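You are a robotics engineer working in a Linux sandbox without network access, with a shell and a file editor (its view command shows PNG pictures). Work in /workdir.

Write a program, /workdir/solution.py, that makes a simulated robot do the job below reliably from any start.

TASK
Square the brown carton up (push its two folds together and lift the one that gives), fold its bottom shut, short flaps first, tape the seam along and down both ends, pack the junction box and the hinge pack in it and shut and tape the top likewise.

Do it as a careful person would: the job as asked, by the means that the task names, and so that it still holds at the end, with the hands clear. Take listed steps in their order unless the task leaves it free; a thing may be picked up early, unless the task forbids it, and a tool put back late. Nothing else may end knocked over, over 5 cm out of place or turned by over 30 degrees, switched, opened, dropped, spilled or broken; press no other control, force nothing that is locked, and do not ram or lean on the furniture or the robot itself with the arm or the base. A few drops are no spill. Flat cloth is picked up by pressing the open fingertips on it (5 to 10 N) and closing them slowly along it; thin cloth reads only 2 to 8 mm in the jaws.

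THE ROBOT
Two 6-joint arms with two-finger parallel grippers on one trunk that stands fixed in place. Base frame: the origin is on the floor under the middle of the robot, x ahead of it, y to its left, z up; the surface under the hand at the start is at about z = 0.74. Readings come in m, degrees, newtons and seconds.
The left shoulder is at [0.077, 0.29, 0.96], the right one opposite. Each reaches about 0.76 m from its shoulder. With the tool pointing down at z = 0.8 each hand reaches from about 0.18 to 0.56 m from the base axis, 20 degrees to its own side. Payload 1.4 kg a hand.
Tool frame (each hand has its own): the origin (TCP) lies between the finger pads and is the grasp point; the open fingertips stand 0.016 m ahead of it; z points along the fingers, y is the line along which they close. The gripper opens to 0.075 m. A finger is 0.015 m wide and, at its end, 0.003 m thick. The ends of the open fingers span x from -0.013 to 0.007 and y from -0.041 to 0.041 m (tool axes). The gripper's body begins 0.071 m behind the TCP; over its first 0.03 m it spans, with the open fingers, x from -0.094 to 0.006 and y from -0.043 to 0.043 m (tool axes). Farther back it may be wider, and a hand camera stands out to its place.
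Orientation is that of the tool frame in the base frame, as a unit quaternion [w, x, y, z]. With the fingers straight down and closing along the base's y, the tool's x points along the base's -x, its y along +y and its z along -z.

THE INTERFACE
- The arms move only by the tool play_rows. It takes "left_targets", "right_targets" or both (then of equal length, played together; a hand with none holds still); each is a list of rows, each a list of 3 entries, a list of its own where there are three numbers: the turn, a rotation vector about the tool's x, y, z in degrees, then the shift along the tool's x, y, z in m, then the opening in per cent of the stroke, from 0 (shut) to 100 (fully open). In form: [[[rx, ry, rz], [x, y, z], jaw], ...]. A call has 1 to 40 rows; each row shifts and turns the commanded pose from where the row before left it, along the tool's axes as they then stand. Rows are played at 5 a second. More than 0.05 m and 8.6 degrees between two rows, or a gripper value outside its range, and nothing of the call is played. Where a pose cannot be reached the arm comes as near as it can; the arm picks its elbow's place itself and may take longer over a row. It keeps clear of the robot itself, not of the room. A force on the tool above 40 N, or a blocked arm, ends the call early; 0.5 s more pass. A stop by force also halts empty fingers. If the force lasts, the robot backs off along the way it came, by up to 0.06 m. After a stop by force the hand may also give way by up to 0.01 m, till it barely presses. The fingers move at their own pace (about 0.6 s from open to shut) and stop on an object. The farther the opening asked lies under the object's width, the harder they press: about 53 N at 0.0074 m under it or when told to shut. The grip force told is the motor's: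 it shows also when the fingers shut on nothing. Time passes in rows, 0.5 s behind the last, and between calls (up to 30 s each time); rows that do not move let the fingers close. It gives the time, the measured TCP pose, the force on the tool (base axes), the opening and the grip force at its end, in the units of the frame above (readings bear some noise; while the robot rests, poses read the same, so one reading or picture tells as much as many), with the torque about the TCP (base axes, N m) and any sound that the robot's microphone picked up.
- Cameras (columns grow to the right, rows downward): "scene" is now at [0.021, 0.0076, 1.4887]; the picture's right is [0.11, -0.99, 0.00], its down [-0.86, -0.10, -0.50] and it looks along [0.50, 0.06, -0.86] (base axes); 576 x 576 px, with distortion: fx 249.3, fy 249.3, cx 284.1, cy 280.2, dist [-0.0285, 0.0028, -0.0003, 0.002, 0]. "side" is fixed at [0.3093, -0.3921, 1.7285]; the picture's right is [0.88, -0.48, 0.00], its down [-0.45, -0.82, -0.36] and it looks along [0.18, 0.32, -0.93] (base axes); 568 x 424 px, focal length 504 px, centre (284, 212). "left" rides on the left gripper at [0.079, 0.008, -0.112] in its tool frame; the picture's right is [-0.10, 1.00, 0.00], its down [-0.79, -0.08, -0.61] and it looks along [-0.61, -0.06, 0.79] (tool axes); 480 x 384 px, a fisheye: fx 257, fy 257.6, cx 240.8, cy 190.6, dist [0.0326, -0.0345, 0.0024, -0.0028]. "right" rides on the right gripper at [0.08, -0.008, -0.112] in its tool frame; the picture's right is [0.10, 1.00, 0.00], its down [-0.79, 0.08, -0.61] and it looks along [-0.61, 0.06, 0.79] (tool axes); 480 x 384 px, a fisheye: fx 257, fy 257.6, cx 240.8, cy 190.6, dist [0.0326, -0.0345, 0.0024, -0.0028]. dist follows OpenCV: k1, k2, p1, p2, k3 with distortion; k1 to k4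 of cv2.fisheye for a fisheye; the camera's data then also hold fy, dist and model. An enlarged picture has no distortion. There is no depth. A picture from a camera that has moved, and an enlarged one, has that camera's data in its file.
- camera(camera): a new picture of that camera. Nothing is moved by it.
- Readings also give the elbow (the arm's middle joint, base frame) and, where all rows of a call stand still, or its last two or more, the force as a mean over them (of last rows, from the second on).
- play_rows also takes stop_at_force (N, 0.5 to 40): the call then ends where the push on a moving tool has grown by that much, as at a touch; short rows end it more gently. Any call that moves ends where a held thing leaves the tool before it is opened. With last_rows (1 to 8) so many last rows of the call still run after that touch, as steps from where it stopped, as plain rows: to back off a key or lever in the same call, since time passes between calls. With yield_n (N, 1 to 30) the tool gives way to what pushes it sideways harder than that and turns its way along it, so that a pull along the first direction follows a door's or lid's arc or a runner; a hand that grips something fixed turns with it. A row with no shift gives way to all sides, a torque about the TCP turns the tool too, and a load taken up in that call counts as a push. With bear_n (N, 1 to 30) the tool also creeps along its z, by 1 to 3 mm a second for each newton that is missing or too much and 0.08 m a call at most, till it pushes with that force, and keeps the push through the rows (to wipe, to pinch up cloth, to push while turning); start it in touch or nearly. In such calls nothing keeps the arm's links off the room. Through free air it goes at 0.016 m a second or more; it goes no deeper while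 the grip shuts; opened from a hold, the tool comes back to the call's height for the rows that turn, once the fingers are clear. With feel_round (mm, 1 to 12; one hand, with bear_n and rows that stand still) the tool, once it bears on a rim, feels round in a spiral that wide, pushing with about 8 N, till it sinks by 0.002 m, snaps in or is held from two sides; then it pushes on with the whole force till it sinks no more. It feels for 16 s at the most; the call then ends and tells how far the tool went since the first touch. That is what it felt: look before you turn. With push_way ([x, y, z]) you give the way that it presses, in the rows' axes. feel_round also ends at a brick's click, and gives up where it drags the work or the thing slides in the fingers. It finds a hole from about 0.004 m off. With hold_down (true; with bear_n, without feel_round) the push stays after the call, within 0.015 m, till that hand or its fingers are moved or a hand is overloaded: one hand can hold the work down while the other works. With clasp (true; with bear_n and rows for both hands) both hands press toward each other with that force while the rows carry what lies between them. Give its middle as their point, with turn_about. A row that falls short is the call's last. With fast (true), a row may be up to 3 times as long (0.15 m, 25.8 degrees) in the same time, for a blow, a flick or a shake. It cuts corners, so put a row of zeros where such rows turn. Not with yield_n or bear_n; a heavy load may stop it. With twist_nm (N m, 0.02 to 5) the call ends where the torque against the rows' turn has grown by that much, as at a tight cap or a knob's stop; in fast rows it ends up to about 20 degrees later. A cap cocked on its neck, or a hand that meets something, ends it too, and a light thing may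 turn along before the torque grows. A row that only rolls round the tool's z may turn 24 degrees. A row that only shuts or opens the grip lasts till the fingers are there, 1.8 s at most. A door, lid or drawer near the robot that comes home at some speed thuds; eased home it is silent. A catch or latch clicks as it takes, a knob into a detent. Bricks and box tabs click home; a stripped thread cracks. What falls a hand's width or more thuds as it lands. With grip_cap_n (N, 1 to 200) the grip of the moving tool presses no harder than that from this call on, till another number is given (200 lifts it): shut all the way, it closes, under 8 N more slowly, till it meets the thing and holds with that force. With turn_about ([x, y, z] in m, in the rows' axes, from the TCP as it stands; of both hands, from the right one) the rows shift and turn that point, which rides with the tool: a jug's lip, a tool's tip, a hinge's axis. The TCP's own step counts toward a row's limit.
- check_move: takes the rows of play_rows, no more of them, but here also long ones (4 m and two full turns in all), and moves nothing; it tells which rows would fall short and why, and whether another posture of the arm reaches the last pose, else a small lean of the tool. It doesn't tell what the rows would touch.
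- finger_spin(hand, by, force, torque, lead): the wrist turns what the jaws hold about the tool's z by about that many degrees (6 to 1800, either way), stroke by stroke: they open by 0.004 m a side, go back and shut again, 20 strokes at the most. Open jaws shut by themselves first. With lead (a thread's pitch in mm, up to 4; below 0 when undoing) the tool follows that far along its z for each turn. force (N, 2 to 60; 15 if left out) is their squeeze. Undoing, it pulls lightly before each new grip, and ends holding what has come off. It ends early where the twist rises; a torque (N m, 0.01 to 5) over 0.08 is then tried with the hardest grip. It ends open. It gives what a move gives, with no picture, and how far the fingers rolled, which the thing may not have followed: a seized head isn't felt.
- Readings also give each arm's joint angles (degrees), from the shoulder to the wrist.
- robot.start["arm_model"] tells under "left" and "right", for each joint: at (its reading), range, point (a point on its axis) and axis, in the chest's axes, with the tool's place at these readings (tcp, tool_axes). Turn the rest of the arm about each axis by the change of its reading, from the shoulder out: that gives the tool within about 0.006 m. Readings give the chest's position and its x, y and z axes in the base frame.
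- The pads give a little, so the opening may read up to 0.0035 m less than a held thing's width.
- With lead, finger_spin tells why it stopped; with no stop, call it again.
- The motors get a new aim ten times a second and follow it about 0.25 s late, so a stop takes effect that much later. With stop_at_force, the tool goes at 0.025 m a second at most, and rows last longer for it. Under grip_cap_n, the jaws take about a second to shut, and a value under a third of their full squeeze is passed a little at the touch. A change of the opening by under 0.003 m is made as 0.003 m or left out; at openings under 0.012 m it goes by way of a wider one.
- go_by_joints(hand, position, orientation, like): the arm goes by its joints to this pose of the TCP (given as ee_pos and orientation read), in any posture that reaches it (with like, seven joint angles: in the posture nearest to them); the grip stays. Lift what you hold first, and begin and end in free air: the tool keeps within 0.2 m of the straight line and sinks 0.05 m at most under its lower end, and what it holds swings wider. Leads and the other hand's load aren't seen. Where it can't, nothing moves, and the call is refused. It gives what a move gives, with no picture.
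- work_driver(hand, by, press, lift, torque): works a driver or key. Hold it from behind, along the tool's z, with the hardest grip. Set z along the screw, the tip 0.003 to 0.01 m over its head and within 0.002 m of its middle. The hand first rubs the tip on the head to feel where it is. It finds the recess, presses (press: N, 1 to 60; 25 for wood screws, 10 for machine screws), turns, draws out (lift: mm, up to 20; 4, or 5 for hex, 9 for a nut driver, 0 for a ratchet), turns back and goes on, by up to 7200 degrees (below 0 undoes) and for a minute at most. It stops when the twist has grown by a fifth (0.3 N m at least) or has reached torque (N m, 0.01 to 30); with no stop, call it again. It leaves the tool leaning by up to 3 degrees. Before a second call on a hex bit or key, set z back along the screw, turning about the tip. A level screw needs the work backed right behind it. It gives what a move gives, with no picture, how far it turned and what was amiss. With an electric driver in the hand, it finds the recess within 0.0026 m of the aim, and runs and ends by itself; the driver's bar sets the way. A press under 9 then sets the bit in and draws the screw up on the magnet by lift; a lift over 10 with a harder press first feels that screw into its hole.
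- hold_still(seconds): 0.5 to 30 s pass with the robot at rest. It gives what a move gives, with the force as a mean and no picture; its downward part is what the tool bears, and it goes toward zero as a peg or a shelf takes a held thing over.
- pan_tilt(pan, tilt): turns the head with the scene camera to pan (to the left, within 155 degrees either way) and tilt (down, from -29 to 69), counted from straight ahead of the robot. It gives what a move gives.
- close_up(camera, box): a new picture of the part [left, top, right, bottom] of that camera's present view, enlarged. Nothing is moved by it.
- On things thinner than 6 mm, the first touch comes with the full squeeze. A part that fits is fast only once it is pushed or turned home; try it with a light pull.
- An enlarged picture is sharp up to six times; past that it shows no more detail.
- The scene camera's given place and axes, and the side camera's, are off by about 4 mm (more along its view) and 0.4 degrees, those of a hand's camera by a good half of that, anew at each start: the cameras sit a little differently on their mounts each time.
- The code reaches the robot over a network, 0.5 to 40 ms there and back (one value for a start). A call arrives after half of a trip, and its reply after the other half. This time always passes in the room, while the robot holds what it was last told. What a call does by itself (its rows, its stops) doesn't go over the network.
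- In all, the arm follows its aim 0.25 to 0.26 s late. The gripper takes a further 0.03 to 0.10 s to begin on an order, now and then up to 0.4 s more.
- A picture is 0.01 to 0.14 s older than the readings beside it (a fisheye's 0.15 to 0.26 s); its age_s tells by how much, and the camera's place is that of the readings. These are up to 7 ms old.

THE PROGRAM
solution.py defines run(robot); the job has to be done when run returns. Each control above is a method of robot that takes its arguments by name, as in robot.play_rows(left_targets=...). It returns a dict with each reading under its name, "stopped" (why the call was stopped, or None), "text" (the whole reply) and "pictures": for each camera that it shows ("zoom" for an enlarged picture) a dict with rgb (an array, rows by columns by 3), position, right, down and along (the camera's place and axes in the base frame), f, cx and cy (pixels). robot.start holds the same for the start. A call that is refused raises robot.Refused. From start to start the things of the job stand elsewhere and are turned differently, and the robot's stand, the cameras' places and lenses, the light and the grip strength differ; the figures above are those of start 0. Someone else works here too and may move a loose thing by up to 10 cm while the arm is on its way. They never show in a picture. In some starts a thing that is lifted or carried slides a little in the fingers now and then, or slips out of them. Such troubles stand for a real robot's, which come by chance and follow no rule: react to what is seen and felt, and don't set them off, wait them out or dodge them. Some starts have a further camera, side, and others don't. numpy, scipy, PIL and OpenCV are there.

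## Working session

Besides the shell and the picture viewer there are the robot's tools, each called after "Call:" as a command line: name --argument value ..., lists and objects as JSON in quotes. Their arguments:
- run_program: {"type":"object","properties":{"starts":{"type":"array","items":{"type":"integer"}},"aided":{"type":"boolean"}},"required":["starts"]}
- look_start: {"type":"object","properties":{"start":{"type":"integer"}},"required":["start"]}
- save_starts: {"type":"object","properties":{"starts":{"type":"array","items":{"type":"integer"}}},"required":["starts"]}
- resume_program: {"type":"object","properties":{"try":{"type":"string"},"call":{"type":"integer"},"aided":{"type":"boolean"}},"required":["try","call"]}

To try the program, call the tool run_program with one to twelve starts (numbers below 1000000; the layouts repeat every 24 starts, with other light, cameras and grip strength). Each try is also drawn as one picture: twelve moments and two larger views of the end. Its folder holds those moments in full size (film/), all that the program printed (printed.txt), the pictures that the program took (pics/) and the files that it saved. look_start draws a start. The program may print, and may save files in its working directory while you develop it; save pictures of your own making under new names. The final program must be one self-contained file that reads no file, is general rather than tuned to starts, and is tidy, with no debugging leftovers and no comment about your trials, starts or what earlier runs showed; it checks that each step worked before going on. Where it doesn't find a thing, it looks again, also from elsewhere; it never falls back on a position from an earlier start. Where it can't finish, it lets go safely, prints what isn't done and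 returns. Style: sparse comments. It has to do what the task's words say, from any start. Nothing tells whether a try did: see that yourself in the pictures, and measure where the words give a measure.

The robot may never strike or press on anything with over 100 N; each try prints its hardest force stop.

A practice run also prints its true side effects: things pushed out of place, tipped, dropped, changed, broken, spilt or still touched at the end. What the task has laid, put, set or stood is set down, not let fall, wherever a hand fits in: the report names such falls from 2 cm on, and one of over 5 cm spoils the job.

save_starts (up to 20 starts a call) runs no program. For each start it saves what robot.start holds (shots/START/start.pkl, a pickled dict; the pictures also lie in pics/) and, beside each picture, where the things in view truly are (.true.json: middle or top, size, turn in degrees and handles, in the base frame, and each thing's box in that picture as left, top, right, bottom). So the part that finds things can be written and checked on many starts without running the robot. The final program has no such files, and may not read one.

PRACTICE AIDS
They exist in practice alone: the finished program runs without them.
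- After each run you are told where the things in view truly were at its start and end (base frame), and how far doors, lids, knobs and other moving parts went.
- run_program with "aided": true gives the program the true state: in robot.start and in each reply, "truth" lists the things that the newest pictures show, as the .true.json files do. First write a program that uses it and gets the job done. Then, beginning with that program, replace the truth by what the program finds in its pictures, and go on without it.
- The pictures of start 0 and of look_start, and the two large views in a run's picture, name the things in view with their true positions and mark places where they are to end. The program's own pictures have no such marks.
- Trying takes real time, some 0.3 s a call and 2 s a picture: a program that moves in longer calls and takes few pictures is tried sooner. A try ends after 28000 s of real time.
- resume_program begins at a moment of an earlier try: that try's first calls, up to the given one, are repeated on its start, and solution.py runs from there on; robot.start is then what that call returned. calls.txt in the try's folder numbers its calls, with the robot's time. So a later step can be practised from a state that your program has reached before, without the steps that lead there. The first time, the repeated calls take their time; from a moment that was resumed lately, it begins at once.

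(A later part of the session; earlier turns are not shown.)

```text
truly, at the end (base frame, m): brown carton middle [0.399, -0.029, 0.86], turned -109.0 degrees; junction box middle [0.508, 0.349, 0.764], turned 6.0 degrees; brown carton inside top [0.467, -0.052, 0.899], turned -109.0 degrees; hinge pack middle [0.51, 0.248, 0.76], turned -7.0 degrees; brown carton left bottom flap middle [0.487, 0.009, 0.901], turned to 90.0 degrees (shut 90.0, open 0.0); brown carton left wall middle [0.499, 0.043, 0.86], turned to 88.7 degrees (shut 90.0, open 0.0); brown carton front bottom flap middle [0.433, -0.041, 0.905], turned to 90.3 degrees (shut 90.0, open 0.0); brown carton back bottom flap middle [0.501, -0.066, 0.905], turned to 90.3 degrees (shut 90.0, open 0.0); brown carton back wall middle [0.534, -0.078, 0.86], turned to 91.3 degrees (shut 90.0, open 0.0); red tape gun middle [0.604, -0.438, 0.906], turned 19.0 degrees; brown carton left top flap middle [0.5, 0.044, 0.782], turned to -1.0 degrees (shut 90.0, open 0.0); brown carton right bottom flap middle [0.446, -0.116, 0.901], turned to 90.0 degrees (shut 90.0, open 0.0); brown carton front top flap middle [0.4, -0.029, 0.778], turned to 1.0 degrees (shut 90.0, open 0.0); brown carton back top flap middle [0.534, -0.078, 0.778], turned to -0.0 degrees (shut 90.0, open 0.0); brown carton right wall middle [0.434, -0.15, 0.86], turned to 88.7 degrees (shut 90.0, open 0.0); leaflet middle [0.719, -0.002, 0.876], turned -80.0 degrees
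truly, parts that move: brown carton right bottom flap turns from 90 (shut) to 0 (open) degrees: -0 at the start, -0.1 to 152.9 on the way, 90 at the end; brown carton right wall turns from 90 (shut) to 0 (open) degrees: 2 at the start, 2 to 135 on the way, 88.7 at the end; brown carton back bottom flap turns from 90 (shut) to 0 (open) degrees: 0 at the start, -28.1 to 90.3 on the way, 90.3 at the end; brown carton back wall turns from 90 (shut) to 0 (open) degrees: 178 at the start, 45 to 178 on the way, 91.3 at the end; brown carton back top flap turns from 90 (shut) to 0 (open) degrees: 0 at the start, -2.7 to 1.8 on the way, -0 at the end; brown carton front top flap turns from 90 (shut) to 0 (open) degrees: 0 at the start, -0.8 to 3.9 on the way, 1 at the end; brown carton left wall turns from 90 (shut) to 0 (open) degrees: 2 at the start, 2 to 135 on the way, 88.7 at the end; brown carton front bottom flap turns from 90 (shut) to 0 (open) degrees: 0 at the start, -0.6 to 90.3 on the way, 90.3 at the end
Stopped because name 'gi' is not defined. Not done: shut and tape the bottom, turn the carton over, pack the goods, shut and tape the top.
Traceback (most recent call last):
  File "solution.py", line 1979, in run
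    steps[0][1]()
    ~~~~~~~~~~~^^
  File "solution.py", line 1958, in shut_bottom
    self.seal()
    ~~~~~~~~~^^
  File "solution.py", line 1849, in seal
    self.tape_half()
    ~~~~~~~~~~~~~~^^
  File "solution.py", line 1838, in tape_half
    done |= self.tape(self.carton[0])
            ~~~~~~~~~^^^^^^^^^^^^^^^^
  File "solution.py", line 1802, in tape
    self.check_hold()
    ~~~~~~~~~~~~~~~^^
  File "solution.py", line 1759, in check_hold
    _, x = max((climb(score, vec(turn, 0, 0), vec(6, 0.009, 0.009)) for turn in (0, 15, 30)), key=lambda fit: fit[0]); gi(self, cam, hand, self.H, slid(x))
                                                                                                                       ^^
NameError: name 'gi' is not defined

During handling of the above exception, another exception occurred:

Traceback (most recent call last):
  File "solution.py", line 1986, in run
    work.recover()
    ~~~~~~~~~~~~^^
  File "solution.py", line 1828, in recover
    self.lay_gun()
    ~~~~~~~~~~~~^^
  File "solution.py", line 1767, in lay_gun
    self.check_hold()
    ~~~~~~~~~~~~~~~^^
  File "solution.py", line 1759, in check_hold
    _, x = max((climb(score, vec(turn, 0, 0), vec(6, 0.009, 0.009)) for turn in (0, 15, 30)), key=lambda fit: fit[0]); gi(self, cam, hand, self.H, slid(x))
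                                                                                                                       ^^
NameError: name 'gi' is not defined

start 207: the program ran to its end; ended at 375 s after 200 calls; force stops 0; side effects: none; picture: runs/156_start207/film.png
truly, at the start (base frame, m): brown carton middle [0.457, -0.243, 0.735], turned -87.0 degrees; junction box middle [0.48, 0.024, 0.754], turned 64.0 degrees; brown carton inside top [0.417, -0.245, 0.807], turned -87.0 degrees; hinge pack middle [0.594, 0.037, 0.75], turned 145.0 degrees; brown carton left bottom flap middle [0.378, -0.217, 0.741], turned to 0.0 degrees (shut 90.0, open 0.0); brown carton front bottom flap middle [0.376, -0.248, 0.735], turned to 0.0 degrees (shut 90.0, open 0.0); brown carton back bottom flap middle [0.384, -0.387, 0.744], turned to 0.0 degrees (shut 90.0, open 0.0); brown carton left wall middle [0.455, -0.213, 0.741], turned to 2.0 degrees (shut 90.0, open 0.0); brown carton back wall middle [0.465, -0.382, 0.744], turned to 178.0 degrees (shut 90.0, open 0.0); brown carton left top flap middle [0.532, -0.208, 0.741], turned to 0.0 degrees (shut 90.0, open 0.0); brown carton front top flap middle [0.538, -0.238, 0.735], turned to 0.0 degrees (shut 90.0, open 0.0); brown carton back top flap middle [0.546, -0.378, 0.744], turned to 0.0 degrees (shut 90.0, open 0.0)
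truly, at the end (base frame, m): brown carton middle [0.408, -0.025, 0.85], turned -106.0 degrees; junction box middle [0.6, 0.191, 0.754], turned 168.0 degrees; brown carton inside top [0.478, -0.044, 0.889], turned -106.0 degrees; hinge pack middle [0.416, 0.261, 0.75], turned 174.0 degrees; red tape gun middle [0.334, -0.629, 0.782], turned 36.0 degrees
truly, parts that move: brown carton left bottom flap turns from 90 (shut) to 0 (open) degrees: 0 at the start, 0 to 95.9 on the way, 86.9 at the end; brown carton front bottom flap turns from 90 (shut) to 0 (open) degrees: 0 at the start, 0 to 90.3 on the way, 53.1 at the end; brown carton back bottom flap turns from 90 (shut) to 0 (open) degrees: 0 at the start, -39.1 to 90.3 on the way, 51.7 at the end; brown carton left wall turns from 90 (shut) to 0 (open) degrees: 2 at the start, 2 to 135 on the way, 90 at the end; brown carton back wall turns from 90 (shut) to 0 (open) degrees: 178 at the start, 45 to 178 on the way, 90 at the end; brown carton left top flap turns from 90 (shut) to 0 (open) degrees: 0 at the start, -1.8 to 0 on the way, -1.2 at the end; brown carton front top flap turns from 90 (shut) to 0 (open) degrees: 0 at the start, -1 to 5.5 on the way, 1.3 at the end; brown carton back top flap turns from 90 (shut) to 0 (open) degrees: 0 at the start, -1.9 to 1.9 on the way, -0.4 at the end
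Stopped because name 'gi' is not defined. Not done: shut and tape the bottom, turn the carton over, pack the goods, shut and tape the top.

start 208: the program crashed; ended at 388 s after 204 calls; force stops 0; side effects: carton back bottom is still touched; carton front bottom is still touched; tape gun is still touched; picture: runs/156_start208/film.png
truly, at the start (base frame, m): brown carton middle [0.519, -0.291, 0.739], turned -68.0 degrees; junction box middle [0.544, -0.055, 0.758], turned 119.0 degrees; brown carton inside top [0.482, -0.306, 0.81], turned -68.0 degrees; hinge pack middle [0.698, -0.039, 0.754], turned 114.0 degrees; brown carton back bottom flap middle [0.496, -0.451, 0.747], turned to 0.0 degrees (shut 90.0, open 0.0); red tape gun middle [0.53, -0.618, 0.766], turned 2.0 degrees; brown carton front bottom flap middle [0.444, -0.322, 0.739], turned to 0.0 degrees (shut 90.0, open 0.0); brown carton left bottom flap middle [0.436, -0.292, 0.745], turned to 0.0 degrees (shut 90.0, open 0.0); brown carton back wall middle [0.571, -0.421, 0.747], turned to 178.0 degrees (shut 90.0, open 0.0)
truly, at the end (base frame, m): brown carton middle [0.439, -0.027, 0.853], turned -107.0 degrees; junction box middle [0.522, 0.226, 0.758], turned 172.0 degrees; brown carton inside top [0.508, -0.048, 0.893], turned -107.0 degrees; hinge pack middle [0.635, 0.2, 0.754], turned 171.0 degrees; brown carton left bottom flap middle [0.525, 0.014, 0.895], turned to 90.0 degrees (shut 90.0, open 0.0); brown carton left wall middle [0.537, 0.047, 0.853], turned to 88.1 degrees (shut 90.0, open 0.0); brown carton front bottom flap middle [0.473, -0.037, 0.899], turned to 90.3 degrees (shut 90.0, open 0.0); brown carton back bottom flap middle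 [0.541, -0.063, 0.899], turned to 90.3 degrees (shut 90.0, open 0.0); red tape gun middle [0.616, -0.622, 0.905], turned 2.0 degrees; brown carton back wall middle [0.575, -0.073, 0.853], turned to 91.9 degrees (shut 90.0, open 0.0); brown carton left top flap middle [0.537, 0.048, 0.776], turned to -1.1 degrees (shut 90.0, open 0.0); brown carton right bottom flap middle [0.489, -0.114, 0.895], turned to 90.0 degrees (shut 90.0, open 0.0); brown carton front top flap middle [0.44, -0.028, 0.772], turned to 1.7 degrees (shut 90.0, open 0.0); brown carton back top flap middle [0.576, -0.073, 0.772], turned to -0.3 degrees (shut 90.0, open 0.0); brown carton right wall middle [0.478, -0.148, 0.853], turned to 88.1 degrees (shut 90.0, open 0.0)
truly, parts that move: brown carton back bottom flap turns from 90 (shut) to 0 (open) degrees: 0 at the start, -26.5 to 90.3 on the way, 90.3 at the end; brown carton front bottom flap turns from 90 (shut) to 0 (open) degrees: 0 at the start, -0.1 to 90.3 on the way, 90.3 at the end; brown carton left bottom flap turns from 90 (shut) to 0 (open) degrees: 0 at the start, 0 to 101.2 on the way, 90 at the end; brown carton back wall turns from 90 (shut) to 0 (open) degrees: 178 at the start, 45 to 178 on the way, 91.9 at the end; brown carton left wall turns from 90 (shut) to 0 (open) degrees: 2 at the start, 2 to 135 on the way, 88.1 at the end; brown carton left top flap turns from 90 (shut) to 0 (open) degrees: 0 at the start, -3.5 to 0 on the way, -1.1 at the end; brown carton front top flap turns from 90 (shut) to 0 (open) degrees: 0 at the start, -0.1 to 4.2 on the way, 1.7 at the end; brown carton back top flap turns from 90 (shut) to 0 (open) degrees: 0 at the start, -3.6 to 1.1 on the way, -0.3 at the end
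Stopped because name 'gi' is not defined. Not done: shut and tape the bottom, turn the carton over, pack the goods, shut and tape the top.
Traceback (most recent call last):
  File "solution.py", line 1979, in run
    steps[0][1]()
    ~~~~~~~~~~~^^
  File "solution.py", line 1958, in shut_bottom
    self.seal()
    ~~~~~~~~~^^
  File "solution.py", line 1849, in seal
    self.tape_half()
    ~~~~~~~~~~~~~~^^
  File "solution.py", line 1838, in tape_half
    done |= self.tape(self.carton[0])
            ~~~~~~~~~^^^^^^^^^^^^^^^^
  File "solution.py", line 1802, in tape
    self.check_hold()
    ~~~~~~~~~~~~~~~^^
  File "solution.py", line 1759, in check_hold
    _, x = max((climb(score, vec(turn, 0, 0), vec(6, 0.009, 0.009)) for turn in (0, 15, 30)), key=lambda fit: fit[0]); gi(self, cam, hand, self.H, slid(x))
                                                                                                                       ^^
NameError: name 'gi' is not defined

During handling of the above exception, another exception occurred:

Traceback (most recent call last):
  File "solution.py", line 1986, in run
    work.recover()
    ~~~~~~~~~~~~^^
  File "solution.py", line 1828, in recover
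    self.lay_gun()
    ~~~~~~~~~~~~^^
  File "solution.py", line 1767, in lay_gun
    self.check_hold()
    ~~~~~~~~~~~~~~~^^
  File "solution.py", line 1759, in check_hold
    _, x = max((climb(score, vec(turn, 0, 0), vec(6, 0.009, 0.009)) for turn in (0, 15, 30)), key=lambda fit: fit[0]); gi(self, cam, hand, self.H, slid(x))
                                                                                                                       ^^
NameError: name 'gi' is not defined

start 209: the program crashed; ended at 355 s after 193 calls; force stops 0; side effects: carton back bottom is still touched; carton front bottom is still touched; tape gun is still touched; picture: runs/156_start209/film.png
truly, at the start (base frame, m): brown carton middle [0.544, -0.249, 0.738], turned -88.0 degrees; junction box middle [0.481, 0.046, 0.758], turned 65.0 degrees; brown carton inside top [0.505, -0.25, 0.81], turned -88.0 degrees; hinge pack middle [0.619, 0.069, 0.754], turned 31.0 degrees; brown carton left bottom flap middle [0.466, -0.221, 0.745], turned to 0.0 degrees (shut 90.0, open 0.0); brown carton front bottom flap middle [0.463, -0.252, 0.738], turned to 0.0 degrees (shut 90.0, open 0.0); brown carton back bottom flap middle [0.467, -0.391, 0.747], turned to 0.0 degrees (shut 90.0, open 0.0); brown carton left wall middle [0.543, -0.219, 0.745], turned to 2.0 degrees (shut 90.0, open 0.0); brown carton back wall middle [0.549, -0.389, 0.747], turned to 178.0 degrees (shut 90.0, open 0.0); brown carton left top flap middle [0.621, -0.216, 0.745], turned to 0.0 degrees (shut 90.0, open 0.0); brown carton front top flap middle [0.625, -0.246, 0.738], turned to 0.0 degrees (shut 90.0, open 0.0); brown carton back top flap middle [0.63, -0.386, 0.747], turned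 to 0.0 degrees (shut 90.0, open 0.0); leaflet middle [0.763, -0.232, 0.869], turned -85.0 degrees; red tape gun middle [0.545, -0.605, 0.766], turned 24.0 degrees
truly, at the end (base frame, m): brown carton middle [0.416, -0.031, 0.853], turned -106.0 degrees; junction box middle [0.514, 0.267, 0.758], turned -5.0 degrees; brown carton inside top [0.485, -0.052, 0.893], turned -106.0 degrees; hinge pack middle [0.585, 0.168, 0.754], turned -15.0 degrees; brown carton left bottom flap middle [0.501, 0.009, 0.895], turned to 90.0 degrees (shut 90.0, open 0.0); brown carton left wall middle [0.513, 0.043, 0.853], turned to 87.4 degrees (shut 90.0, open 0.0); brown carton front bottom flap middle [0.45, -0.042, 0.899], turned to 90.2 degrees (shut 90.0, open 0.0); brown carton back bottom flap middle [0.518, -0.068, 0.898], turned to 90.3 degrees (shut 90.0, open 0.0); red tape gun middle [0.625, -0.571, 0.898], turned 26.0 degrees; brown carton back wall middle [0.552, -0.078, 0.853], turned to 92.6 degrees (shut 90.0, open 0.0); brown carton left top flap middle [0.513, 0.044, 0.776], turned to -1.1 degrees (shut 90.0, open 0.0); brown carton right bottom flap middle [0.467, -0.119, 0.895], turned to 90.3 degrees (shut 90.0, open 0.0); brown carton front top flap middle [0.416, -0.032, 0.772], turned to 0.8 degrees (shut 90.0, open 0.0); brown carton back top flap middle [0.552, -0.078, 0.772], turned to 0.7 degrees (shut 90.0, open 0.0); brown carton right wall middle [0.455, -0.152, 0.853], turned to 87.4 degrees (shut 90.0, open 0.0); brown carton right top flap middle [0.455, -0.152, 0.776], turned to 1.0 degrees (shut 90.0, open 0.0)
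truly, parts that move: brown carton left bottom flap turns from 90 (shut) to 0 (open) degrees: 0 at the start, 0 to 94.9 on the way, 90 at the end; brown carton front bottom flap turns from 90 (shut) to 0 (open) degrees: 0 at the start, 0 to 90.2 on the way, 90.2 at the end; brown carton back bottom flap turns from 90 (shut) to 0 (open) degrees: 0 at the start, -30.7 to 90.3 on the way, 90.3 at the end; brown carton left wall turns from 90 (shut) to 0 (open) degrees: 2 at the start, 2 to 135 on the way, 87.4 at the end; brown carton back wall turns from 90 (shut) to 0 (open) degrees: 178 at the start, 45 to 178 on the way, 92.6 at the end; brown carton left top flap turns from 90 (shut) to 0 (open) degrees: 0 at the start, -3.3 to 0 on the way, -1.1 at the end; brown carton front top flap turns from 90 (shut) to 0 (open) degrees: 0 at the start, -0.6 to 3.9 on the way, 0.8 at the end; brown carton back top flap turns from 90 (shut) to 0 (open) degrees: 0 at the start, -3.3 to 2 on the way, 0.7 at the end
Stopped because name 'gi' is not defined. Not done: shut and tape the bottom, turn the carton over, pack the goods, shut and tape the top.
Traceback (most recent call last):
  File "solution.py", line 1979, in run
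    steps[0][1]()
    ~~~~~~~~~~~^^
  File "solution.py", line 1958, in shut_bottom
    self.seal()
    ~~~~~~~~~^^
  File "solution.py", line 1849, in seal
    self.tape_half()
    ~~~~~~~~~~~~~~^^
  File "solution.py", line 1838, in tape_half
    done |= self.tape(self.carton[0])
            ~~~~~~~~~^^^^^^^^^^^^^^^^
  File "solution.py", line 1802, in tape
    self.check_hold()
    ~~~~~~~~~~~~~~~^^
  File "solution.py", line 1759, in check_hold
    _, x = max((climb(score, vec(turn, 0, 0), vec(6, 0.009, 0.009)) for turn in (0, 15, 30)), key=lambda fit: fit[0]); gi(self, cam, hand, self.H, slid(x))
                                                                                                                       ^^
NameError: name 'gi' is not defined

During handling of the above exception, another exception occurred:

Traceback (most recent call last):
  File "solution.py", line 1986, in run
    work.recover()
    ~~~~~~~~~~~~^^
  File "solution.py", line 1828, in recover
    self.lay_gun()
    ~~~~~~~~~~~~^^
  File "solution.py", line 1767, in lay_gun
    self.check_hold()
    ~~~~~~~~~~~~~~~^^
  File "solution.py", line 1759, in check_hold
    _, x = max((climb(score, vec(turn, 0, 0), vec(6, 0.009, 0.009)) for turn in (0, 15, 30)), key=lambda fit: fit[0]); gi(self, cam, hand, self.H, slid(x))
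                                                                                                                       ^^
NameError: name 'gi' is not defined

start 210: the program crashed; ended at 343 s after 192 calls; force stops 0; side effects: carton back bottom is still touched; carton front bottom is still touched; tape gun is still touched; picture: runs/156_start210/film.png
truly, at the start (base frame, m): brown carton middle [0.348, -0.097, 0.749], turned -71.0 degrees; junction box middle [0.33, 0.09, 0.768], turned 3.0 degrees; brown carton inside top [0.311, -0.11, 0.82], turned -71.0 degrees; hinge pack middle [0.479, 0.093, 0.764], turned 113.0 degrees; brown carton back bottom flap middle [0.316, -0.256, 0.758], turned to 0.0 degrees (shut 90.0, open 0.0); brown carton back wall middle [0.393, -0.23, 0.758], turned to 178.0 degrees (shut 90.0, open 0.0); brown carton front bottom flap middle [0.271, -0.124, 0.749], turned to 0.0 degrees (shut 90.0, open 0.0); brown carton left bottom flap middle [0.265, -0.094, 0.755], turned to 0.0 degrees (shut 90.0, open 0.0); brown carton back top flap middle [0.47, -0.203, 0.758], turned to 0.0 degrees (shut 90.0, open 0.0); brown carton left wall middle [0.338, -0.069, 0.755], turned to 2.0 degrees (shut 90.0, open 0.0); brown carton front top flap middle [0.425, -0.071, 0.749], turned to 0.0 degrees (shut 90.0, open 0.0); brown carton left top flap middle [0.412, -0.044, 0.755], turned to 0.0 degrees (shut 90.0, open 0.0); red tape gun middle [0.315, -0.486, 0.776], turned 1.0 degrees; leaflet middle [0.656, -0.202, 0.88], turned -95.0 degrees
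truly, at the end (base frame, m): brown carton middle [0.357, -0.026, 0.863], turned -107.0 degrees; junction box middle [0.515, 0.302, 0.768], turned 0.0 degrees; brown carton inside top [0.426, -0.047, 0.903], turned -107.0 degrees; hinge pack middle [0.56, 0.145, 0.764], turned 163.0 degrees; brown carton left bottom flap middle [0.444, 0.015, 0.905], turned to 90.0 degrees (shut 90.0, open 0.0); brown carton left wall middle [0.455, 0.048, 0.863], turned to 88.0 degrees (shut 90.0, open 0.0); brown carton front bottom flap middle [0.392, -0.036, 0.909], turned to 90.3 degrees (shut 90.0, open 0.0); brown carton back bottom flap middle [0.459, -0.062, 0.909], turned to 90.3 degrees (shut 90.0, open 0.0); brown carton back wall middle [0.494, -0.072, 0.863], turned to 92.0 degrees (shut 90.0, open 0.0); red tape gun middle [0.399, -0.493, 0.913], turned 0.0 degrees; brown carton left top flap middle [0.455, 0.049, 0.786], turned to -1.1 degrees (shut 90.0, open 0.0); brown carton right bottom flap middle [0.407, -0.113, 0.905], turned to 90.1 degrees (shut 90.0, open 0.0); brown carton front top flap middle [0.358, -0.026, 0.782], turned to 1.5 degrees (shut 90.0, open 0.0); brown carton back top flap middle [0.494, -0.072, 0.782], turned to -0.4 degrees (shut 90.0, open 0.0); brown carton right wall middle [0.396, -0.147, 0.863], turned to 88.0 degrees (shut 90.0, open 0.0); brown carton right top flap middle [0.396, -0.146, 0.786], turned to 0.9 degrees (shut 90.0, open 0.0)
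truly, parts that move: brown carton back bottom flap turns from 90 (shut) to 0 (open) degrees: 0 at the start, -43.9 to 90.3 on the way, 90.3 at the end; brown carton back wall turns from 90 (shut) to 0 (open) degrees: 178 at the start, 45 to 178 on the way, 92 at the end; brown carton front bottom flap turns from 90 (shut) to 0 (open) degrees: 0 at the start, 0 to 90.3 on the way, 90.3 at the end; brown carton left bottom flap turns from 90 (shut) to 0 (open) degrees: 0 at the start, 0 to 102.5 on the way, 90 at the end; brown carton back top flap turns from 90 (shut) to 0 (open) degrees: 0 at the start, -2.2 to 3.1 on the way, -0.4 at the end; brown carton left wall turns from 90 (shut) to 0 (open) degrees: 2 at the start, 2 to 135 on the way, 88 at the end; brown carton front top flap turns from 90 (shut) to 0 (open) degrees: 0 at the start, -0.3 to 3.5 on the way, 1.5 at the end; brown carton left top flap turns from 90 (shut) to 0 (open) degrees: 0 at the start, -2.1 to 0 on the way, -1.1 at the end
Stopped because name 'gi' is not defined. Not done: shut and tape the bottom, turn the carton over, pack the goods, shut and tape the top.
Traceback (most recent call last):
  File "solution.py", line 1979, in run
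    steps[0][1]()
    ~~~~~~~~~~~^^
  File "solution.py", line 1958, in shut_bottom
    self.seal()
    ~~~~~~~~~^^
  File "solution.py", line 1849, in seal
    self.tape_half()
    ~~~~~~~~~~~~~~^^
  File "solution.py", line 1838, in tape_half
    done |= self.tape(self.carton[0])
            ~~~~~~~~~^^^^^^^^^^^^^^^^
  File "solution.py", line 1802, in tape
    self.check_hold()
    ~~~~~~~~~~~~~~~^^
  File "solution.py", line 1759, in check_hold
    _, x = max((climb(score, vec(turn, 0, 0), vec(6, 0.009, 0.009)) for turn in (0, 15, 30)), key=lambda fit: fit[0]); gi(self, cam, hand, self.H, slid(x))
                                                                                                                       ^^
NameError: name 'gi' is not defined

During handling of the above exception, another exception occurred:

Traceback (most recent call last):
  File "solution.py", line 1986, in run
    work.recover()
    ~~~~~~~~~~~~^^
  File "solution.py", line 1828, in recover
    self.lay_gun()
    ~~~~~~~~~~~~^^
  File "solution.py", line 1767, in lay_gun
    self.check_hold()
    ~~~~~~~~~~~~~~~^^
  File "solution.py", line 1759, in check_hold
    _, x = max((climb(score, vec(turn, 0, 0), vec(6, 0.009, 0.009)) for turn in (0, 15, 30)), key=lambda fit: fit[0]); gi(self, cam, hand, self.H, slid(x))
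                                                                                                                       ^^
NameError: name 'gi' is not defined

start 211: the program crashed; ended at 352 s after 193 calls; force stops 0; side effects: carton back bottom is still touched; carton front bottom is still touched; tape gun is still touched; picture: runs/156_start211/film.png
truly, at the start (base frame, m): brown carton middle [0.398, -0.022, 0.739], turned -94.0 degrees; junction box middle [0.356, 0.209, 0.758], turned -91.0 degrees; brown carton inside top [0.359, -0.019, 0.811], turned -94.0 degrees; hinge pack middle [0.478, 0.175, 0.754], turned 53.0 degrees; red tape gun middle [0.49, -0.459, 0.766], turned 30.0 degrees; brown carton right bottom flap middle [0.308, -0.186, 0.742], turned to -0.0 degrees (shut 90.0, open 0.0); brown carton right wall middle [0.385, -0.192, 0.742], turned to 2.0 degrees (shut 90.0, open 0.0); brown carton back bottom flap middle [0.306, -0.155, 0.748], turned to 0.0 degrees (shut 90.0, open 0.0); brown carton back wall middle [0.387, -0.162, 0.748], turned to 178.0 degrees (shut 90.0, open 0.0); brown carton back top flap middle [0.468, -0.168, 0.748], turned to 0.0 degrees (shut 90.0, open 0.0)
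truly, at the end (base frame, m): brown carton middle [0.419, -0.027, 0.854], turned -105.0 degrees; junction box middle [0.507, 0.373, 0.758], turned 10.0 degrees; brown carton inside top [0.488, -0.045, 0.893], turned -105.0 degrees; hinge pack middle [0.519, 0.271, 0.754], turned -4.0 degrees; brown carton left bottom flap middle [0.504, 0.017, 0.896], turned to 90.0 degrees (shut 90.0, open 0.0); brown carton left wall middle [0.514, 0.051, 0.854], turned to 88.1 degrees (shut 90.0, open 0.0); brown carton front bottom flap middle [0.453, -0.036, 0.899], turned to 90.3 degrees (shut 90.0, open 0.0); brown carton back bottom flap middle [0.522, -0.059, 0.899], turned to 90.3 degrees (shut 90.0, open 0.0); red tape gun middle [0.567, -0.429, 0.906], turned 27.0 degrees; brown carton back wall middle [0.556, -0.069, 0.854], turned to 91.9 degrees (shut 90.0, open 0.0); brown carton left top flap middle [0.514, 0.051, 0.776], turned to -0.0 degrees (shut 90.0, open 0.0); brown carton right bottom flap middle [0.471, -0.112, 0.896], turned to 90.1 degrees (shut 90.0, open 0.0); brown carton front top flap middle [0.419, -0.027, 0.773], turned to 1.1 degrees (shut 90.0, open 0.0); brown carton back top flap middle [0.556, -0.069, 0.773], turned to 0.1 degrees (shut 90.0, open 0.0); brown carton right wall middle [0.461, -0.146, 0.854], turned to 88.1 degrees (shut 90.0, open 0.0); brown carton right top flap middle [0.461, -0.145, 0.776], turned to 1.1 degrees (shut 90.0, open 0.0)
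truly, parts that move: brown carton right bottom flap turns from 90 (shut) to 0 (open) degrees: -0 at the start, -0 to 151.6 on the way, 90.1 at the end; brown carton right wall turns from 90 (shut) to 0 (open) degrees: 2 at the start, 2 to 135 on the way, 88.1 at the end; brown carton back bottom flap turns from 90 (shut) to 0 (open) degrees: 0 at the start, -39.5 to 90.3 on the way, 90.3 at the end; brown carton back wall turns from 90 (shut) to 0 (open) degrees: 178 at the start, 45 to 178 on the way, 91.9 at the end; brown carton back top flap turns from 90 (shut) to 0 (open) degrees: 0 at the start, -2 to 1.3 on the way, 0.1 at the end; brown carton left wall turns from 90 (shut) to 0 (open) degrees: 2 at the start, 2 to 135 on the way, 88.1 at the end; brown carton left top flap turns from 90 (shut) to 0 (open) degrees: 0 at the start, -2 to 0 on the way, -0 at the end; brown carton left bottom flap turns from 90 (shut) to 0 (open) degrees: 0 at the start, 0 to 97.5 on the way, 90 at the end
Stopped because name 'gi' is not defined. Not done: shut and tape the bottom, turn the carton over, pack the goods, shut and tape the top.
Traceback (most recent call last):
  File "solution.py", line 1979, in run
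    steps[0][1]()
    ~~~~~~~~~~~^^
  File "solution.py", line 1958, in shut_bottom
    self.seal()
    ~~~~~~~~~^^
  File "solution.py", line 1849, in seal
    self.tape_half()
    ~~~~~~~~~~~~~~^^
  File "solution.py", line 1838, in tape_half
    done |= self.tape(self.carton[0])
            ~~~~~~~~~^^^^^^^^^^^^^^^^
  File "solution.py", line 1802, in tape
    self.check_hold()
    ~~~~~~~~~~~~~~~^^
  File "solution.py", line 1759, in check_hold
    _, x = max((climb(score, vec(turn, 0, 0), vec(6, 0.009, 0.009)) for turn in (0, 15, 30)), key=lambda fit: fit[0]); gi(self, cam, hand, self.H, slid(x))
                                                                                                                       ^^
NameError: name 'gi' is not defined

During handling of the above exception, another exception occurred:

Traceback (most recent call last):
  File "solution.py", line 1986, in run
    work.recover()
    ~~~~~~~~~~~~^^
  File "solution.py", line 1828, in recover
    self.lay_gun()
    ~~~~~~~~~~~~^^
  File "solution.py", line 1767, in lay_gun
    self.check_hold()
    ~~~~~~~~~~~~~~~^^
  File "solution.py", line 1759, in check_hold
    _, x = max((climb(score, vec(turn, 0, 0), vec(6, 0.009, 0.009)) for turn in (0, 15, 30)), key=lambda fit: fit[0]); gi(self, cam, hand, self.H, slid(x))
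                                                                                                                       ^^
NameError: name 'gi' is not defined

start 212: the program crashed; ended at 411 s after 218 calls; force stops 0; side effects: carton back bottom is still touched; carton front bottom is still touched; tape gun is still touched; picture: runs/156_start212/film.png
truly, at the start (base frame, m): junction box middle [0.504, 0.087, 0.758], turned 63.0 degrees; brown carton inside top [0.514, -0.112, 0.811], turned -121.0 degrees; hinge pack middle [0.679, 0.094, 0.754], turned -127.0 degrees; brown carton back bottom flap middle [0.407, -0.211, 0.748], turned to 0.0 degrees (shut 90.0, open 0.0); brown carton right bottom flap middle [0.395, -0.239, 0.742], turned to -0.0 degrees (shut 90.0, open 0.0); brown carton front bottom flap middle [0.478, -0.091, 0.739], turned to 0.0 degrees (shut 90.0, open 0.0); brown carton back wall middle [0.477, -0.252, 0.748], turned to 178.0 degrees (shut 90.0, open 0.0); brown carton left bottom flap middle [0.496, -0.067, 0.745], turned to 0.0 degrees (shut 90.0, open 0.0); brown carton left wall middle [0.563, -0.106, 0.745], turned to 2.0 degrees (shut 90.0, open 0.0); brown carton back top flap middle [0.547, -0.294, 0.748], turned to 0.0 degrees (shut 90.0, open 0.0); brown carton front top flap middle [0.618, -0.173, 0.739], turned to 0.0 degrees (shut 90.0, open 0.0); brown carton left top flap middle [0.63, -0.145, 0.745], turned to 0.0 degrees (shut 90.0, open 0.0)
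truly, at the end (base frame, m): brown carton middle [0.41, -0.032, 0.854], turned -106.0 degrees; junction box middle [0.519, 0.291, 0.758], turned 178.0 degrees; brown carton inside top [0.479, -0.051, 0.893], turned -106.0 degrees; hinge pack middle [0.585, 0.188, 0.754], turned 168.0 degrees; brown carton left bottom flap middle [0.495, 0.011, 0.896], turned to 90.0 degrees (shut 90.0, open 0.0); brown carton left wall middle [0.506, 0.045, 0.854], turned to 88.1 degrees (shut 90.0, open 0.0); brown carton front bottom flap middle [0.444, -0.041, 0.899], turned to 90.3 degrees (shut 90.0, open 0.0); brown carton back bottom flap middle [0.513, -0.065, 0.899], turned to 90.3 degrees (shut 90.0, open 0.0); red tape gun middle [0.531, -0.563, 0.904], turned -13.0 degrees; brown carton back wall middle [0.547, -0.075, 0.854], turned to 91.9 degrees (shut 90.0, open 0.0); brown carton left top flap middle [0.506, 0.045, 0.776], turned to -1.1 degrees (shut 90.0, open 0.0); brown carton right bottom flap middle [0.461, -0.117, 0.896], turned to 90.0 degrees (shut 90.0, open 0.0); brown carton front top flap middle [0.411, -0.032, 0.773], turned to 1.2 degrees (shut 90.0, open 0.0); brown carton back top flap middle [0.547, -0.075, 0.773], turned to 0.4 degrees (shut 90.0, open 0.0); brown carton right wall middle [0.451, -0.151, 0.854], turned to 88.1 degrees (shut 90.0, open 0.0)
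truly, parts that move: brown carton back bottom flap turns from 90 (shut) to 0 (open) degrees: 0 at the start, -33.5 to 90.3 on the way, 90.3 at the end; brown carton right bottom flap turns from 90 (shut) to 0 (open) degrees: -0 at the start, -0.1 to 150.8 on the way, 90 at the end; brown carton front bottom flap turns from 90 (shut) to 0 (open) degrees: 0 at the start, -0.3 to 90.3 on the way, 90.3 at the end; brown carton back wall turns from 90 (shut) to 0 (open) degrees: 178 at the start, 45 to 178 on the way, 91.9 at the end; brown carton left bottom flap turns from 90 (shut) to 0 (open) degrees: 0 at the start, 0 to 98.5 on the way, 90 at the end; brown carton left wall turns from 90 (shut) to 0 (open) degrees: 2 at the start, 2 to 135 on the way, 88.1 at the end; brown carton back top flap turns from 90 (shut) to 0 (open) degrees: 0 at the start, -1.8 to 1.7 on the way, 0.4 at the end; brown carton front top flap turns from 90 (shut) to 0 (open) degrees: 0 at the start, -0.1 to 3.9 on the way, 1.2 at the end
Stopped because name 'gi' is not defined. Not done: shut and tape the bottom, turn the carton over, pack the goods, shut and tape the top.
Traceback (most recent call last):
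  File "solution.py", line 1979, in run
    steps[0][1]()
    ~~~~~~~~~~~^^
  File "solution.py", line 1958, in shut_bottom
    self.seal()
    ~~~~~~~~~^^
  File "solution.py", line 1849, in seal
    self.tape_half()
    ~~~~~~~~~~~~~~^^
  File "solution.py", line 1838, in tape_half
    done |= self.tape(self.carton[0])
            ~~~~~~~~~^^^^^^^^^^^^^^^^
  File "solution.py", line 1802, in tape
    self.check_hold()
    ~~~~~~~~~~~~~~~^^
  File "solution.py", line 1759, in check_hold
    _, x = max((climb(score, vec(turn, 0, 0), vec(6, 0.009, 0.009)) for turn in (0, 15, 30)), key=lambda fit: fit[0]); gi(self, cam, hand, self.H, slid(x))
                                                                                                                       ^^
NameError: name 'gi' is not defined

During handling of the above exception, another exception occurred:

Traceback (most recent call last):
  File "solution.py", line 1986, in run
    work.recover()
    ~~~~~~~~~~~~^^
  File "solution.py", line 1828, in recover
    self.lay_gun()
    ~~~~~~~~~~~~^^
  File "solution.py", line 1767, in lay_gun
    self.check_hold()
    ~~~~~~~~~~~~~~~^^
  File "solution.py", line 1759, in check_hold
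    _, x = max((climb(score, vec(turn, 0, 0), vec(6, 0.009, 0.009)) for turn in (0, 15, 30)), key=lambda fit: fit[0]); gi(self, cam, hand, self.H, slid(x))
                                                                                                                       ^^
NameError: name 'gi' is not defined

start 213: the program crashed; ended at 348 s after 193 calls; force stops 0; side effects: carton back bottom is still touched; carton front bottom is still touched; tape gun is still touched; picture: runs/156_start213/film.png
truly, at the start (base frame, m): brown carton middle [0.468, -0.126, 0.733], turned -122.0 degrees; junction box middle [0.389, 0.088, 0.752], turned 1.0 degrees; brown carton inside top [0.434, -0.105, 0.805], turned -122.0 degrees; hinge pack middle [0.529, 0.103, 0.748], turned 95.0 degrees; brown carton back bottom flap middle [0.324, -0.201, 0.742], turned to 0.0 degrees (shut 90.0, open 0.0); brown carton back wall middle [0.393, -0.244, 0.742], turned to 178.0 degrees (shut 90.0, open 0.0); brown carton back top flap middle [0.462, -0.287, 0.742], turned to 0.0 degrees (shut 90.0, open 0.0); brown carton front bottom flap middle [0.399, -0.082, 0.733], turned to 0.0 degrees (shut 90.0, open 0.0); brown carton left bottom flap middle [0.418, -0.059, 0.739], turned to 0.0 degrees (shut 90.0, open 0.0); brown carton left wall middle [0.484, -0.1, 0.739], turned to 2.0 degrees (shut 90.0, open 0.0); brown carton front top flap middle [0.537, -0.169, 0.733], turned to 0.0 degrees (shut 90.0, open 0.0); brown carton left top flap middle [0.549, -0.141, 0.739], turned to 0.0 degrees (shut 90.0, open 0.0); leaflet middle [0.721, -0.146, 0.864], turned -93.0 degrees; red tape gun middle [0.495, -0.563, 0.76], turned -24.0 degrees
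truly, at the end (base frame, m): brown carton middle [0.401, -0.027, 0.848], turned -106.0 degrees; junction box middle [0.506, 0.305, 0.752], turned 0.0 degrees; brown carton inside top [0.47, -0.047, 0.887], turned -106.0 degrees; hinge pack middle [0.575, 0.179, 0.748], turned 167.0 degrees; brown carton left bottom flap middle [0.487, 0.015, 0.889], turned to 90.0 degrees (shut 90.0, open 0.0); brown carton left wall middle [0.498, 0.049, 0.848], turned to 88.7 degrees (shut 90.0, open 0.0); brown carton front bottom flap middle [0.435, -0.037, 0.893], turned to 90.3 degrees (shut 90.0, open 0.0); brown carton back bottom flap middle [0.504, -0.06, 0.893], turned to 90.3 degrees (shut 90.0, open 0.0); red tape gun middle [0.57, -0.602, 0.899], turned -25.0 degrees; brown carton back wall middle [0.538, -0.07, 0.848], turned to 91.3 degrees (shut 90.0, open 0.0); brown carton left top flap middle [0.498, 0.05, 0.77], turned to -1.2 degrees (shut 90.0, open 0.0); brown carton right bottom flap middle [0.452, -0.112, 0.889], turned to 90.1 degrees (shut 90.0, open 0.0); brown carton front top flap middle [0.401, -0.027, 0.766], turned to 0.4 degrees (shut 90.0, open 0.0); brown carton back top flap middle [0.538, -0.07, 0.766], turned to 0.6 degrees (shut 90.0, open 0.0); brown carton right wall middle [0.441, -0.146, 0.848], turned to 88.7 degrees (shut 90.0, open 0.0); leaflet middle [0.721, -0.146, 0.864], turned -93.0 degrees
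truly, parts that move: brown carton back bottom flap turns from 90 (shut) to 0 (open) degrees: 0 at the start, -40.5 to 90.3 on the way, 90.3 at the end; brown carton back wall turns from 90 (shut) to 0 (open) degrees: 178 at the start, 45 to 178 on the way, 91.3 at the end; brown carton back top flap turns from 90 (shut) to 0 (open) degrees: 0 at the start, -1.4 to 1.9 on the way, 0.6 at the end; brown carton front bottom flap turns from 90 (shut) to 0 (open) degrees: 0 at the start, 0 to 90.3 on the way, 90.3 at the end; brown carton left bottom flap turns from 90 (shut) to 0 (open) degrees: 0 at the start, 0 to 103.8 on the way, 90 at the end; brown carton left wall turns from 90 (shut) to 0 (open) degrees: 2 at the start, 2 to 135 on the way, 88.7 at the end; brown carton front top flap turns from 90 (shut) to 0 (open) degrees: 0 at the start, -0.9 to 2.8 on the way, 0.4 at the end; brown carton left top flap turns from 90 (shut) to 0 (open) degrees: 0 at the start, -1.4 to 0 on the way, -1.2 at the end
Stopped because name 'gi' is not defined. Not done: shut and tape the bottom, turn the carton over, pack the goods, shut and tape the top.
Traceback (most recent call last):
  File "solution.py", line 1979, in run
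    steps[0][1]()
    ~~~~~~~~~~~^^
  File "solution.py", line 1958, in shut_bottom
    self.seal()
    ~~~~~~~~~^^
  File "solution.py", line 1849, in seal
    self.tape_half()
    ~~~~~~~~~~~~~~^^
  File "solution.py", line 1838, in tape_half
    done |= self.tape(self.carton[0])
            ~~~~~~~~~^^^^^^^^^^^^^^^^
  File "solution.py", line 1802, in tape
    self.check_hold()
    ~~~~~~~~~~~~~~~^^
  File "solution.py", line 1759, in check_hold
    _, x = max((climb(score, vec(turn, 0, 0), vec(6, 0.009, 0.009)) for turn in (0, 15, 30)), key=lambda fit: fit[0]); gi(self, cam, hand, self.H, slid(x))
                                                                                                                       ^^
NameError: name 'gi' is not defined

During handling of the above exception, another exception occurred:

Traceback (most recent call last):
  File "solution.py", line 1986, in run
    work.recover()
    ~~~~~~~~~~~~^^
  File "solution.py", line 1828, in recover
    self.lay_gun()
    ~~~~~~~~~~~~^^
  File "solution.py", line 1767, in lay_gun
    self.check_hold()
    ~~~~~~~~~~~~~~~^^
  File "solution.py", line 1759, in check_hold
    _, x = max((climb(score, vec(turn, 0, 0), vec(6, 0.009, 0.009)) for turn in (0, 15, 30)), key=lambda fit: fit[0]); gi(self, cam, hand, self.H, slid(x))
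                                                                                                                       ^^
NameError: name 'gi' is not defined

start 214: the program crashed; ended at 339 s after 184 calls; force stops 0; side effects: carton back bottom is still touched; carton front bottom is still touched; tape gun is still touched; picture: runs/156_start214/film.png
truly, at the start (base frame, m): brown carton middle [0.423, -0.138, 0.747], turned -38.0 degrees; junction box middle [0.473, 0.183, 0.766], turned 28.0 degrees; brown carton inside top [0.399, -0.169, 0.819], turned -38.0 degrees; hinge pack middle [0.608, 0.173, 0.762], turned -123.0 degrees; brown carton left bottom flap middle [0.352, -0.181, 0.753], turned to 0.0 degrees (shut 90.0, open 0.0); brown carton front bottom flap middle [0.373, -0.202, 0.747], turned to 0.0 degrees (shut 90.0, open 0.0); brown carton left wall middle [0.399, -0.119, 0.753], turned to 2.0 degrees (shut 90.0, open 0.0); brown carton left top flap middle [0.447, -0.058, 0.753], turned to 0.0 degrees (shut 90.0, open 0.0); brown carton front top flap middle [0.473, -0.074, 0.747], turned to 0.0 degrees (shut 90.0, open 0.0); brown carton back bottom flap middle [0.484, -0.288, 0.756], turned to 0.0 degrees (shut 90.0, open 0.0); brown carton back wall middle [0.533, -0.224, 0.756], turned to 178.0 degrees (shut 90.0, open 0.0); brown carton back top flap middle [0.583, -0.159, 0.756], turned to 0.0 degrees (shut 90.0, open 0.0); red tape gun middle [0.412, -0.466, 0.774], turned 1.0 degrees
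truly, at the end (base frame, m): brown carton middle [0.396, -0.022, 0.862], turned -107.0 degrees; junction box middle [0.504, 0.286, 0.766], turned -2.0 degrees; brown carton inside top [0.464, -0.043, 0.901], turned -107.0 degrees; hinge pack middle [0.608, 0.173, 0.762], turned -123.0 degrees; brown carton left bottom flap middle [0.483, 0.019, 0.903], turned to 90.0 degrees (shut 90.0, open 0.0); brown carton left wall middle [0.494, 0.052, 0.862], turned to 88.7 degrees (shut 90.0, open 0.0); brown carton front bottom flap middle [0.43, -0.033, 0.907], turned to 90.3 degrees (shut 90.0, open 0.0); brown carton back bottom flap middle [0.498, -0.057, 0.907], turned to 90.3 degrees (shut 90.0, open 0.0); brown carton back wall middle [0.532, -0.068, 0.862], turned to 91.3 degrees (shut 90.0, open 0.0); brown carton left top flap middle [0.494, 0.052, 0.784], turned to 1.0 degrees (shut 90.0, open 0.0); brown carton right bottom flap middle [0.445, -0.108, 0.903], turned to 90.0 degrees (shut 90.0, open 0.0); red tape gun middle [0.508, -0.475, 0.887], turned -3.0 degrees; brown carton front top flap middle [0.396, -0.022, 0.78], turned to 0.4 degrees (shut 90.0, open 0.0); brown carton back top flap middle [0.532, -0.067, 0.78], turned to 0.7 degrees (shut 90.0, open 0.0); brown carton right wall middle [0.434, -0.142, 0.862], turned to 88.7 degrees (shut 90.0, open 0.0); leaflet middle [0.793, -0.16, 0.878], turned -105.0 degrees
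truly, parts that move: brown carton left bottom flap turns from 90 (shut) to 0 (open) degrees: 0 at the start, 0 to 105.3 on the way, 90 at the end; brown carton front bottom flap turns from 90 (shut) to 0 (open) degrees: 0 at the start, 0 to 90.3 on the way, 90.3 at the end; brown carton left wall turns from 90 (shut) to 0 (open) degrees: 2 at the start, 2 to 135 on the way, 88.7 at the end; brown carton left top flap turns from 90 (shut) to 0 (open) degrees: 0 at the start, -1.7 to 1 on the way, 1 at the end; brown carton front top flap turns from 90 (shut) to 0 (open) degrees: 0 at the start, -1.1 to 2.3 on the way, 0.4 at the end; brown carton back bottom flap turns from 90 (shut) to 0 (open) degrees: 0 at the start, -41.6 to 90.3 on the way, 90.3 at the end; brown carton back wall turns from 90 (shut) to 0 (open) degrees: 178 at the start, 45 to 178 on the way, 91.3 at the end; brown carton back top flap turns from 90 (shut) to 0 (open) degrees: 0 at the start, -1.7 to 2.3 on the way, 0.7 at the end
Stopped because name 'gi' is not defined. Not done: shut and tape the bottom, turn the carton over, pack the goods, shut and tape the top.
Traceback (most recent call last):
  File "solution.py", line 1979, in run
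    steps[0][1]()
    ~~~~~~~~~~~^^
  File "solution.py", line 1958, in shut_bottom
    self.seal()
    ~~~~~~~~~^^
  File "solution.py", line 1849, in seal
    self.tape_half()
    ~~~~~~~~~~~~~~^^
  File "solution.py", line 1838, in tape_half
    done |= self.tape(self.carton[0])
            ~~~~~~~~~^^^^^^^^^^^^^^^^
  File "solution.py", line 1802, in tape
    self.check_hold()
    ~~~~~~~~~~~~~~~^^
  File "solution.py", line 1759, in check_hold
    _, x = max((climb(score, vec(turn, 0, 0), vec(6, 0.009, 0.009)) for turn in (0, 15, 30)), key=lambda fit: fit[0]); gi(self, cam, hand, self.H, slid(x))
                                                                                                                       ^^
NameError: name 'gi' is not defined

During handling of the above exception, another exception occurred:

Traceback (most recent call last):
  File "solution.py", line 1986, in run
    work.recover()
    ~~~~~~~~~~~~^^
  File "solution.py", line 1828, in recover
    self.lay_gun()
    ~~~~~~~~~~~~^^
  File "solution.py", line 1767, in lay_gun
    self.check_hold()
    ~~~~~~~~~~~~~~~^^
  File "solution.py", line 1759, in check_hold
    _, x = max((climb(score, vec(turn, 0, 0), vec(6, 0.009, 0.009)) for turn in (0, 15, 30)), key=lambda fit: fit[0]); gi(self, cam, hand, self.H, slid(x))
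                                                                                                                       ^^
NameError: name 'gi' is not defined

start 215: the program crashed; ended at 436 s after 230 calls; force stops 0; side effects: carton back bottom is still touched; carton front bottom is still touched; tape gun is still touched; picture: runs/156_start215/film.png
truly, at the start (base frame, m): brown carton middle [0.444, -0.166, 0.733], turned -75.0 degrees; junction box middle [0.509, 0.003, 0.752], turned -160.0 degrees; brown carton inside top [0.405, -0.176, 0.805], turned -75.0 degrees; hinge pack middle [0.618, -0.035, 0.748], turned -118.0 degrees; brown carton front bottom flap middle [0.365, -0.187, 0.733], turned to 0.0 degrees (shut 90.0, open 0.0); brown carton left bottom flap middle [0.361, -0.157, 0.74], turned to 0.0 degrees (shut 90.0, open 0.0); brown carton back bottom flap middle [0.401, -0.322, 0.742], turned to 0.0 degrees (shut 90.0, open 0.0); brown carton left wall middle [0.436, -0.137, 0.74], turned to 2.0 degrees (shut 90.0, open 0.0); brown carton back wall middle [0.479, -0.301, 0.742], turned to 178.0 degrees (shut 90.0, open 0.0); brown carton left top flap middle [0.511, -0.117, 0.74], turned to 0.0 degrees (shut 90.0, open 0.0); brown carton front top flap middle [0.522, -0.145, 0.733], turned to 0.0 degrees (shut 90.0, open 0.0); brown carton back top flap middle [0.558, -0.281, 0.742], turned to 0.0 degrees (shut 90.0, open 0.0); red tape gun middle [0.36, -0.654, 0.76], turned 9.0 degrees
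truly, at the end (base frame, m): brown carton middle [0.404, -0.028, 0.848], turned -108.0 degrees; junction box middle [0.602, 0.195, 0.752], turned 170.0 degrees; brown carton inside top [0.472, -0.05, 0.888], turned -108.0 degrees; hinge pack middle [0.491, 0.27, 0.748], turned -4.0 degrees; brown carton left bottom flap middle [0.49, 0.01, 0.89], turned to 90.0 degrees (shut 90.0, open 0.0); brown carton left wall middle [0.503, 0.044, 0.848], turned to 87.2 degrees (shut 90.0, open 0.0); brown carton front bottom flap middle [0.438, -0.039, 0.893], turned to 90.3 degrees (shut 90.0, open 0.0); brown carton back bottom flap middle [0.504, -0.067, 0.893], turned to 90.3 degrees (shut 90.0, open 0.0); red tape gun middle [0.44, -0.658, 0.903], turned 7.0 degrees; brown carton back wall middle [0.538, -0.078, 0.848], turned to 92.8 degrees (shut 90.0, open 0.0); brown carton left top flap middle [0.503, 0.044, 0.771], turned to -1.1 degrees (shut 90.0, open 0.0); brown carton right bottom flap middle [0.452, -0.116, 0.89], turned to 90.0 degrees (shut 90.0, open 0.0); brown carton front top flap middle [0.405, -0.028, 0.767], turned to 1.5 degrees (shut 90.0, open 0.0); brown carton back top flap middle [0.539, -0.078, 0.767], turned to -0.4 degrees (shut 90.0, open 0.0); brown carton right wall middle [0.44, -0.15, 0.848], turned to 87.2 degrees (shut 90.0, open 0.0); brown carton right top flap middle [0.44, -0.149, 0.771], turned to 1.0 degrees (shut 90.0, open 0.0)
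truly, parts that move: brown carton front bottom flap turns from 90 (shut) to 0 (open) degrees: 0 at the start, -0.2 to 90.3 on the way, 90.3 at the end; brown carton left bottom flap turns from 90 (shut) to 0 (open) degrees: 0 at the start, 0 to 97.5 on the way, 90 at the end; brown carton back bottom flap turns from 90 (shut) to 0 (open) degrees: 0 at the start, -27.6 to 90.3 on the way, 90.3 at the end; brown carton left wall turns from 90 (shut) to 0 (open) degrees: 2 at the start, 2 to 135 on the way, 87.2 at the end; brown carton back wall turns from 90 (shut) to 0 (open) degrees: 178 at the start, 45 to 178 on the way, 92.8 at the end; brown carton left top flap turns from 90 (shut) to 0 (open) degrees: 0 at the start, -3.6 to 0 on the way, -1.1 at the end; brown carton front top flap turns from 90 (shut) to 0 (open) degrees: 0 at the start, -0.6 to 4.3 on the way, 1.5 at the end; brown carton back top flap turns from 90 (shut) to 0 (open) degrees: 0 at the start, -3.8 to 2.1 on the way, -0.4 at the end
Stopped because name 'gi' is not defined. Not done: shut and tape the bottom, turn the carton over, pack the goods, shut and tape the top.
Traceback (most recent call last):
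  File "solution.py", line 1979, in run
    steps[0][1]()
    ~~~~~~~~~~~^^
  File "solution.py", line 1958, in shut_bottom
    self.seal()
    ~~~~~~~~~^^
  File "solution.py", line 1849, in seal
    self.tape_half()
    ~~~~~~~~~~~~~~^^
  File "solution.py", line 1838, in tape_half
    done |= self.tape(self.carton[0])
            ~~~~~~~~~^^^^^^^^^^^^^^^^
  File "solution.py", line 1802, in tape
    self.check_hold()
    ~~~~~~~~~~~~~~~^^
  File "solution.py", line 1759, in check_hold
    _, x = max((climb(score, vec(turn, 0, 0), vec(6, 0.009, 0.009)) for turn in (0, 15, 30)), key=lambda fit: fit[0]); gi(self, cam, hand, self.H, slid(x))
                                                                                                                       ^^
NameError: name 'gi' is not defined

During handling of the above exception, another exception occurred:

Traceback (most recent call last):
  File "solution.py", line 1986, in run
    work.recover()
    ~~~~~~~~~~~~^^
  File "solution.py", line 1828, in recover
    self.lay_gun()
    ~~~~~~~~~~~~^^
  File "solution.py", line 1767, in lay_gun
    self.check_hold()
    ~~~~~~~~~~~~~~~^^
  File "solution.py", line 1759, in check_hold
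    _, x = max((climb(score, vec(turn, 0, 0), vec(6, 0.009, 0.009)) for turn in (0, 15, 30)), key=lambda fit: fit[0]); gi(self, cam, hand, self.H, slid(x))
                                                                                                                       ^^
NameError: name 'gi' is not defined
```

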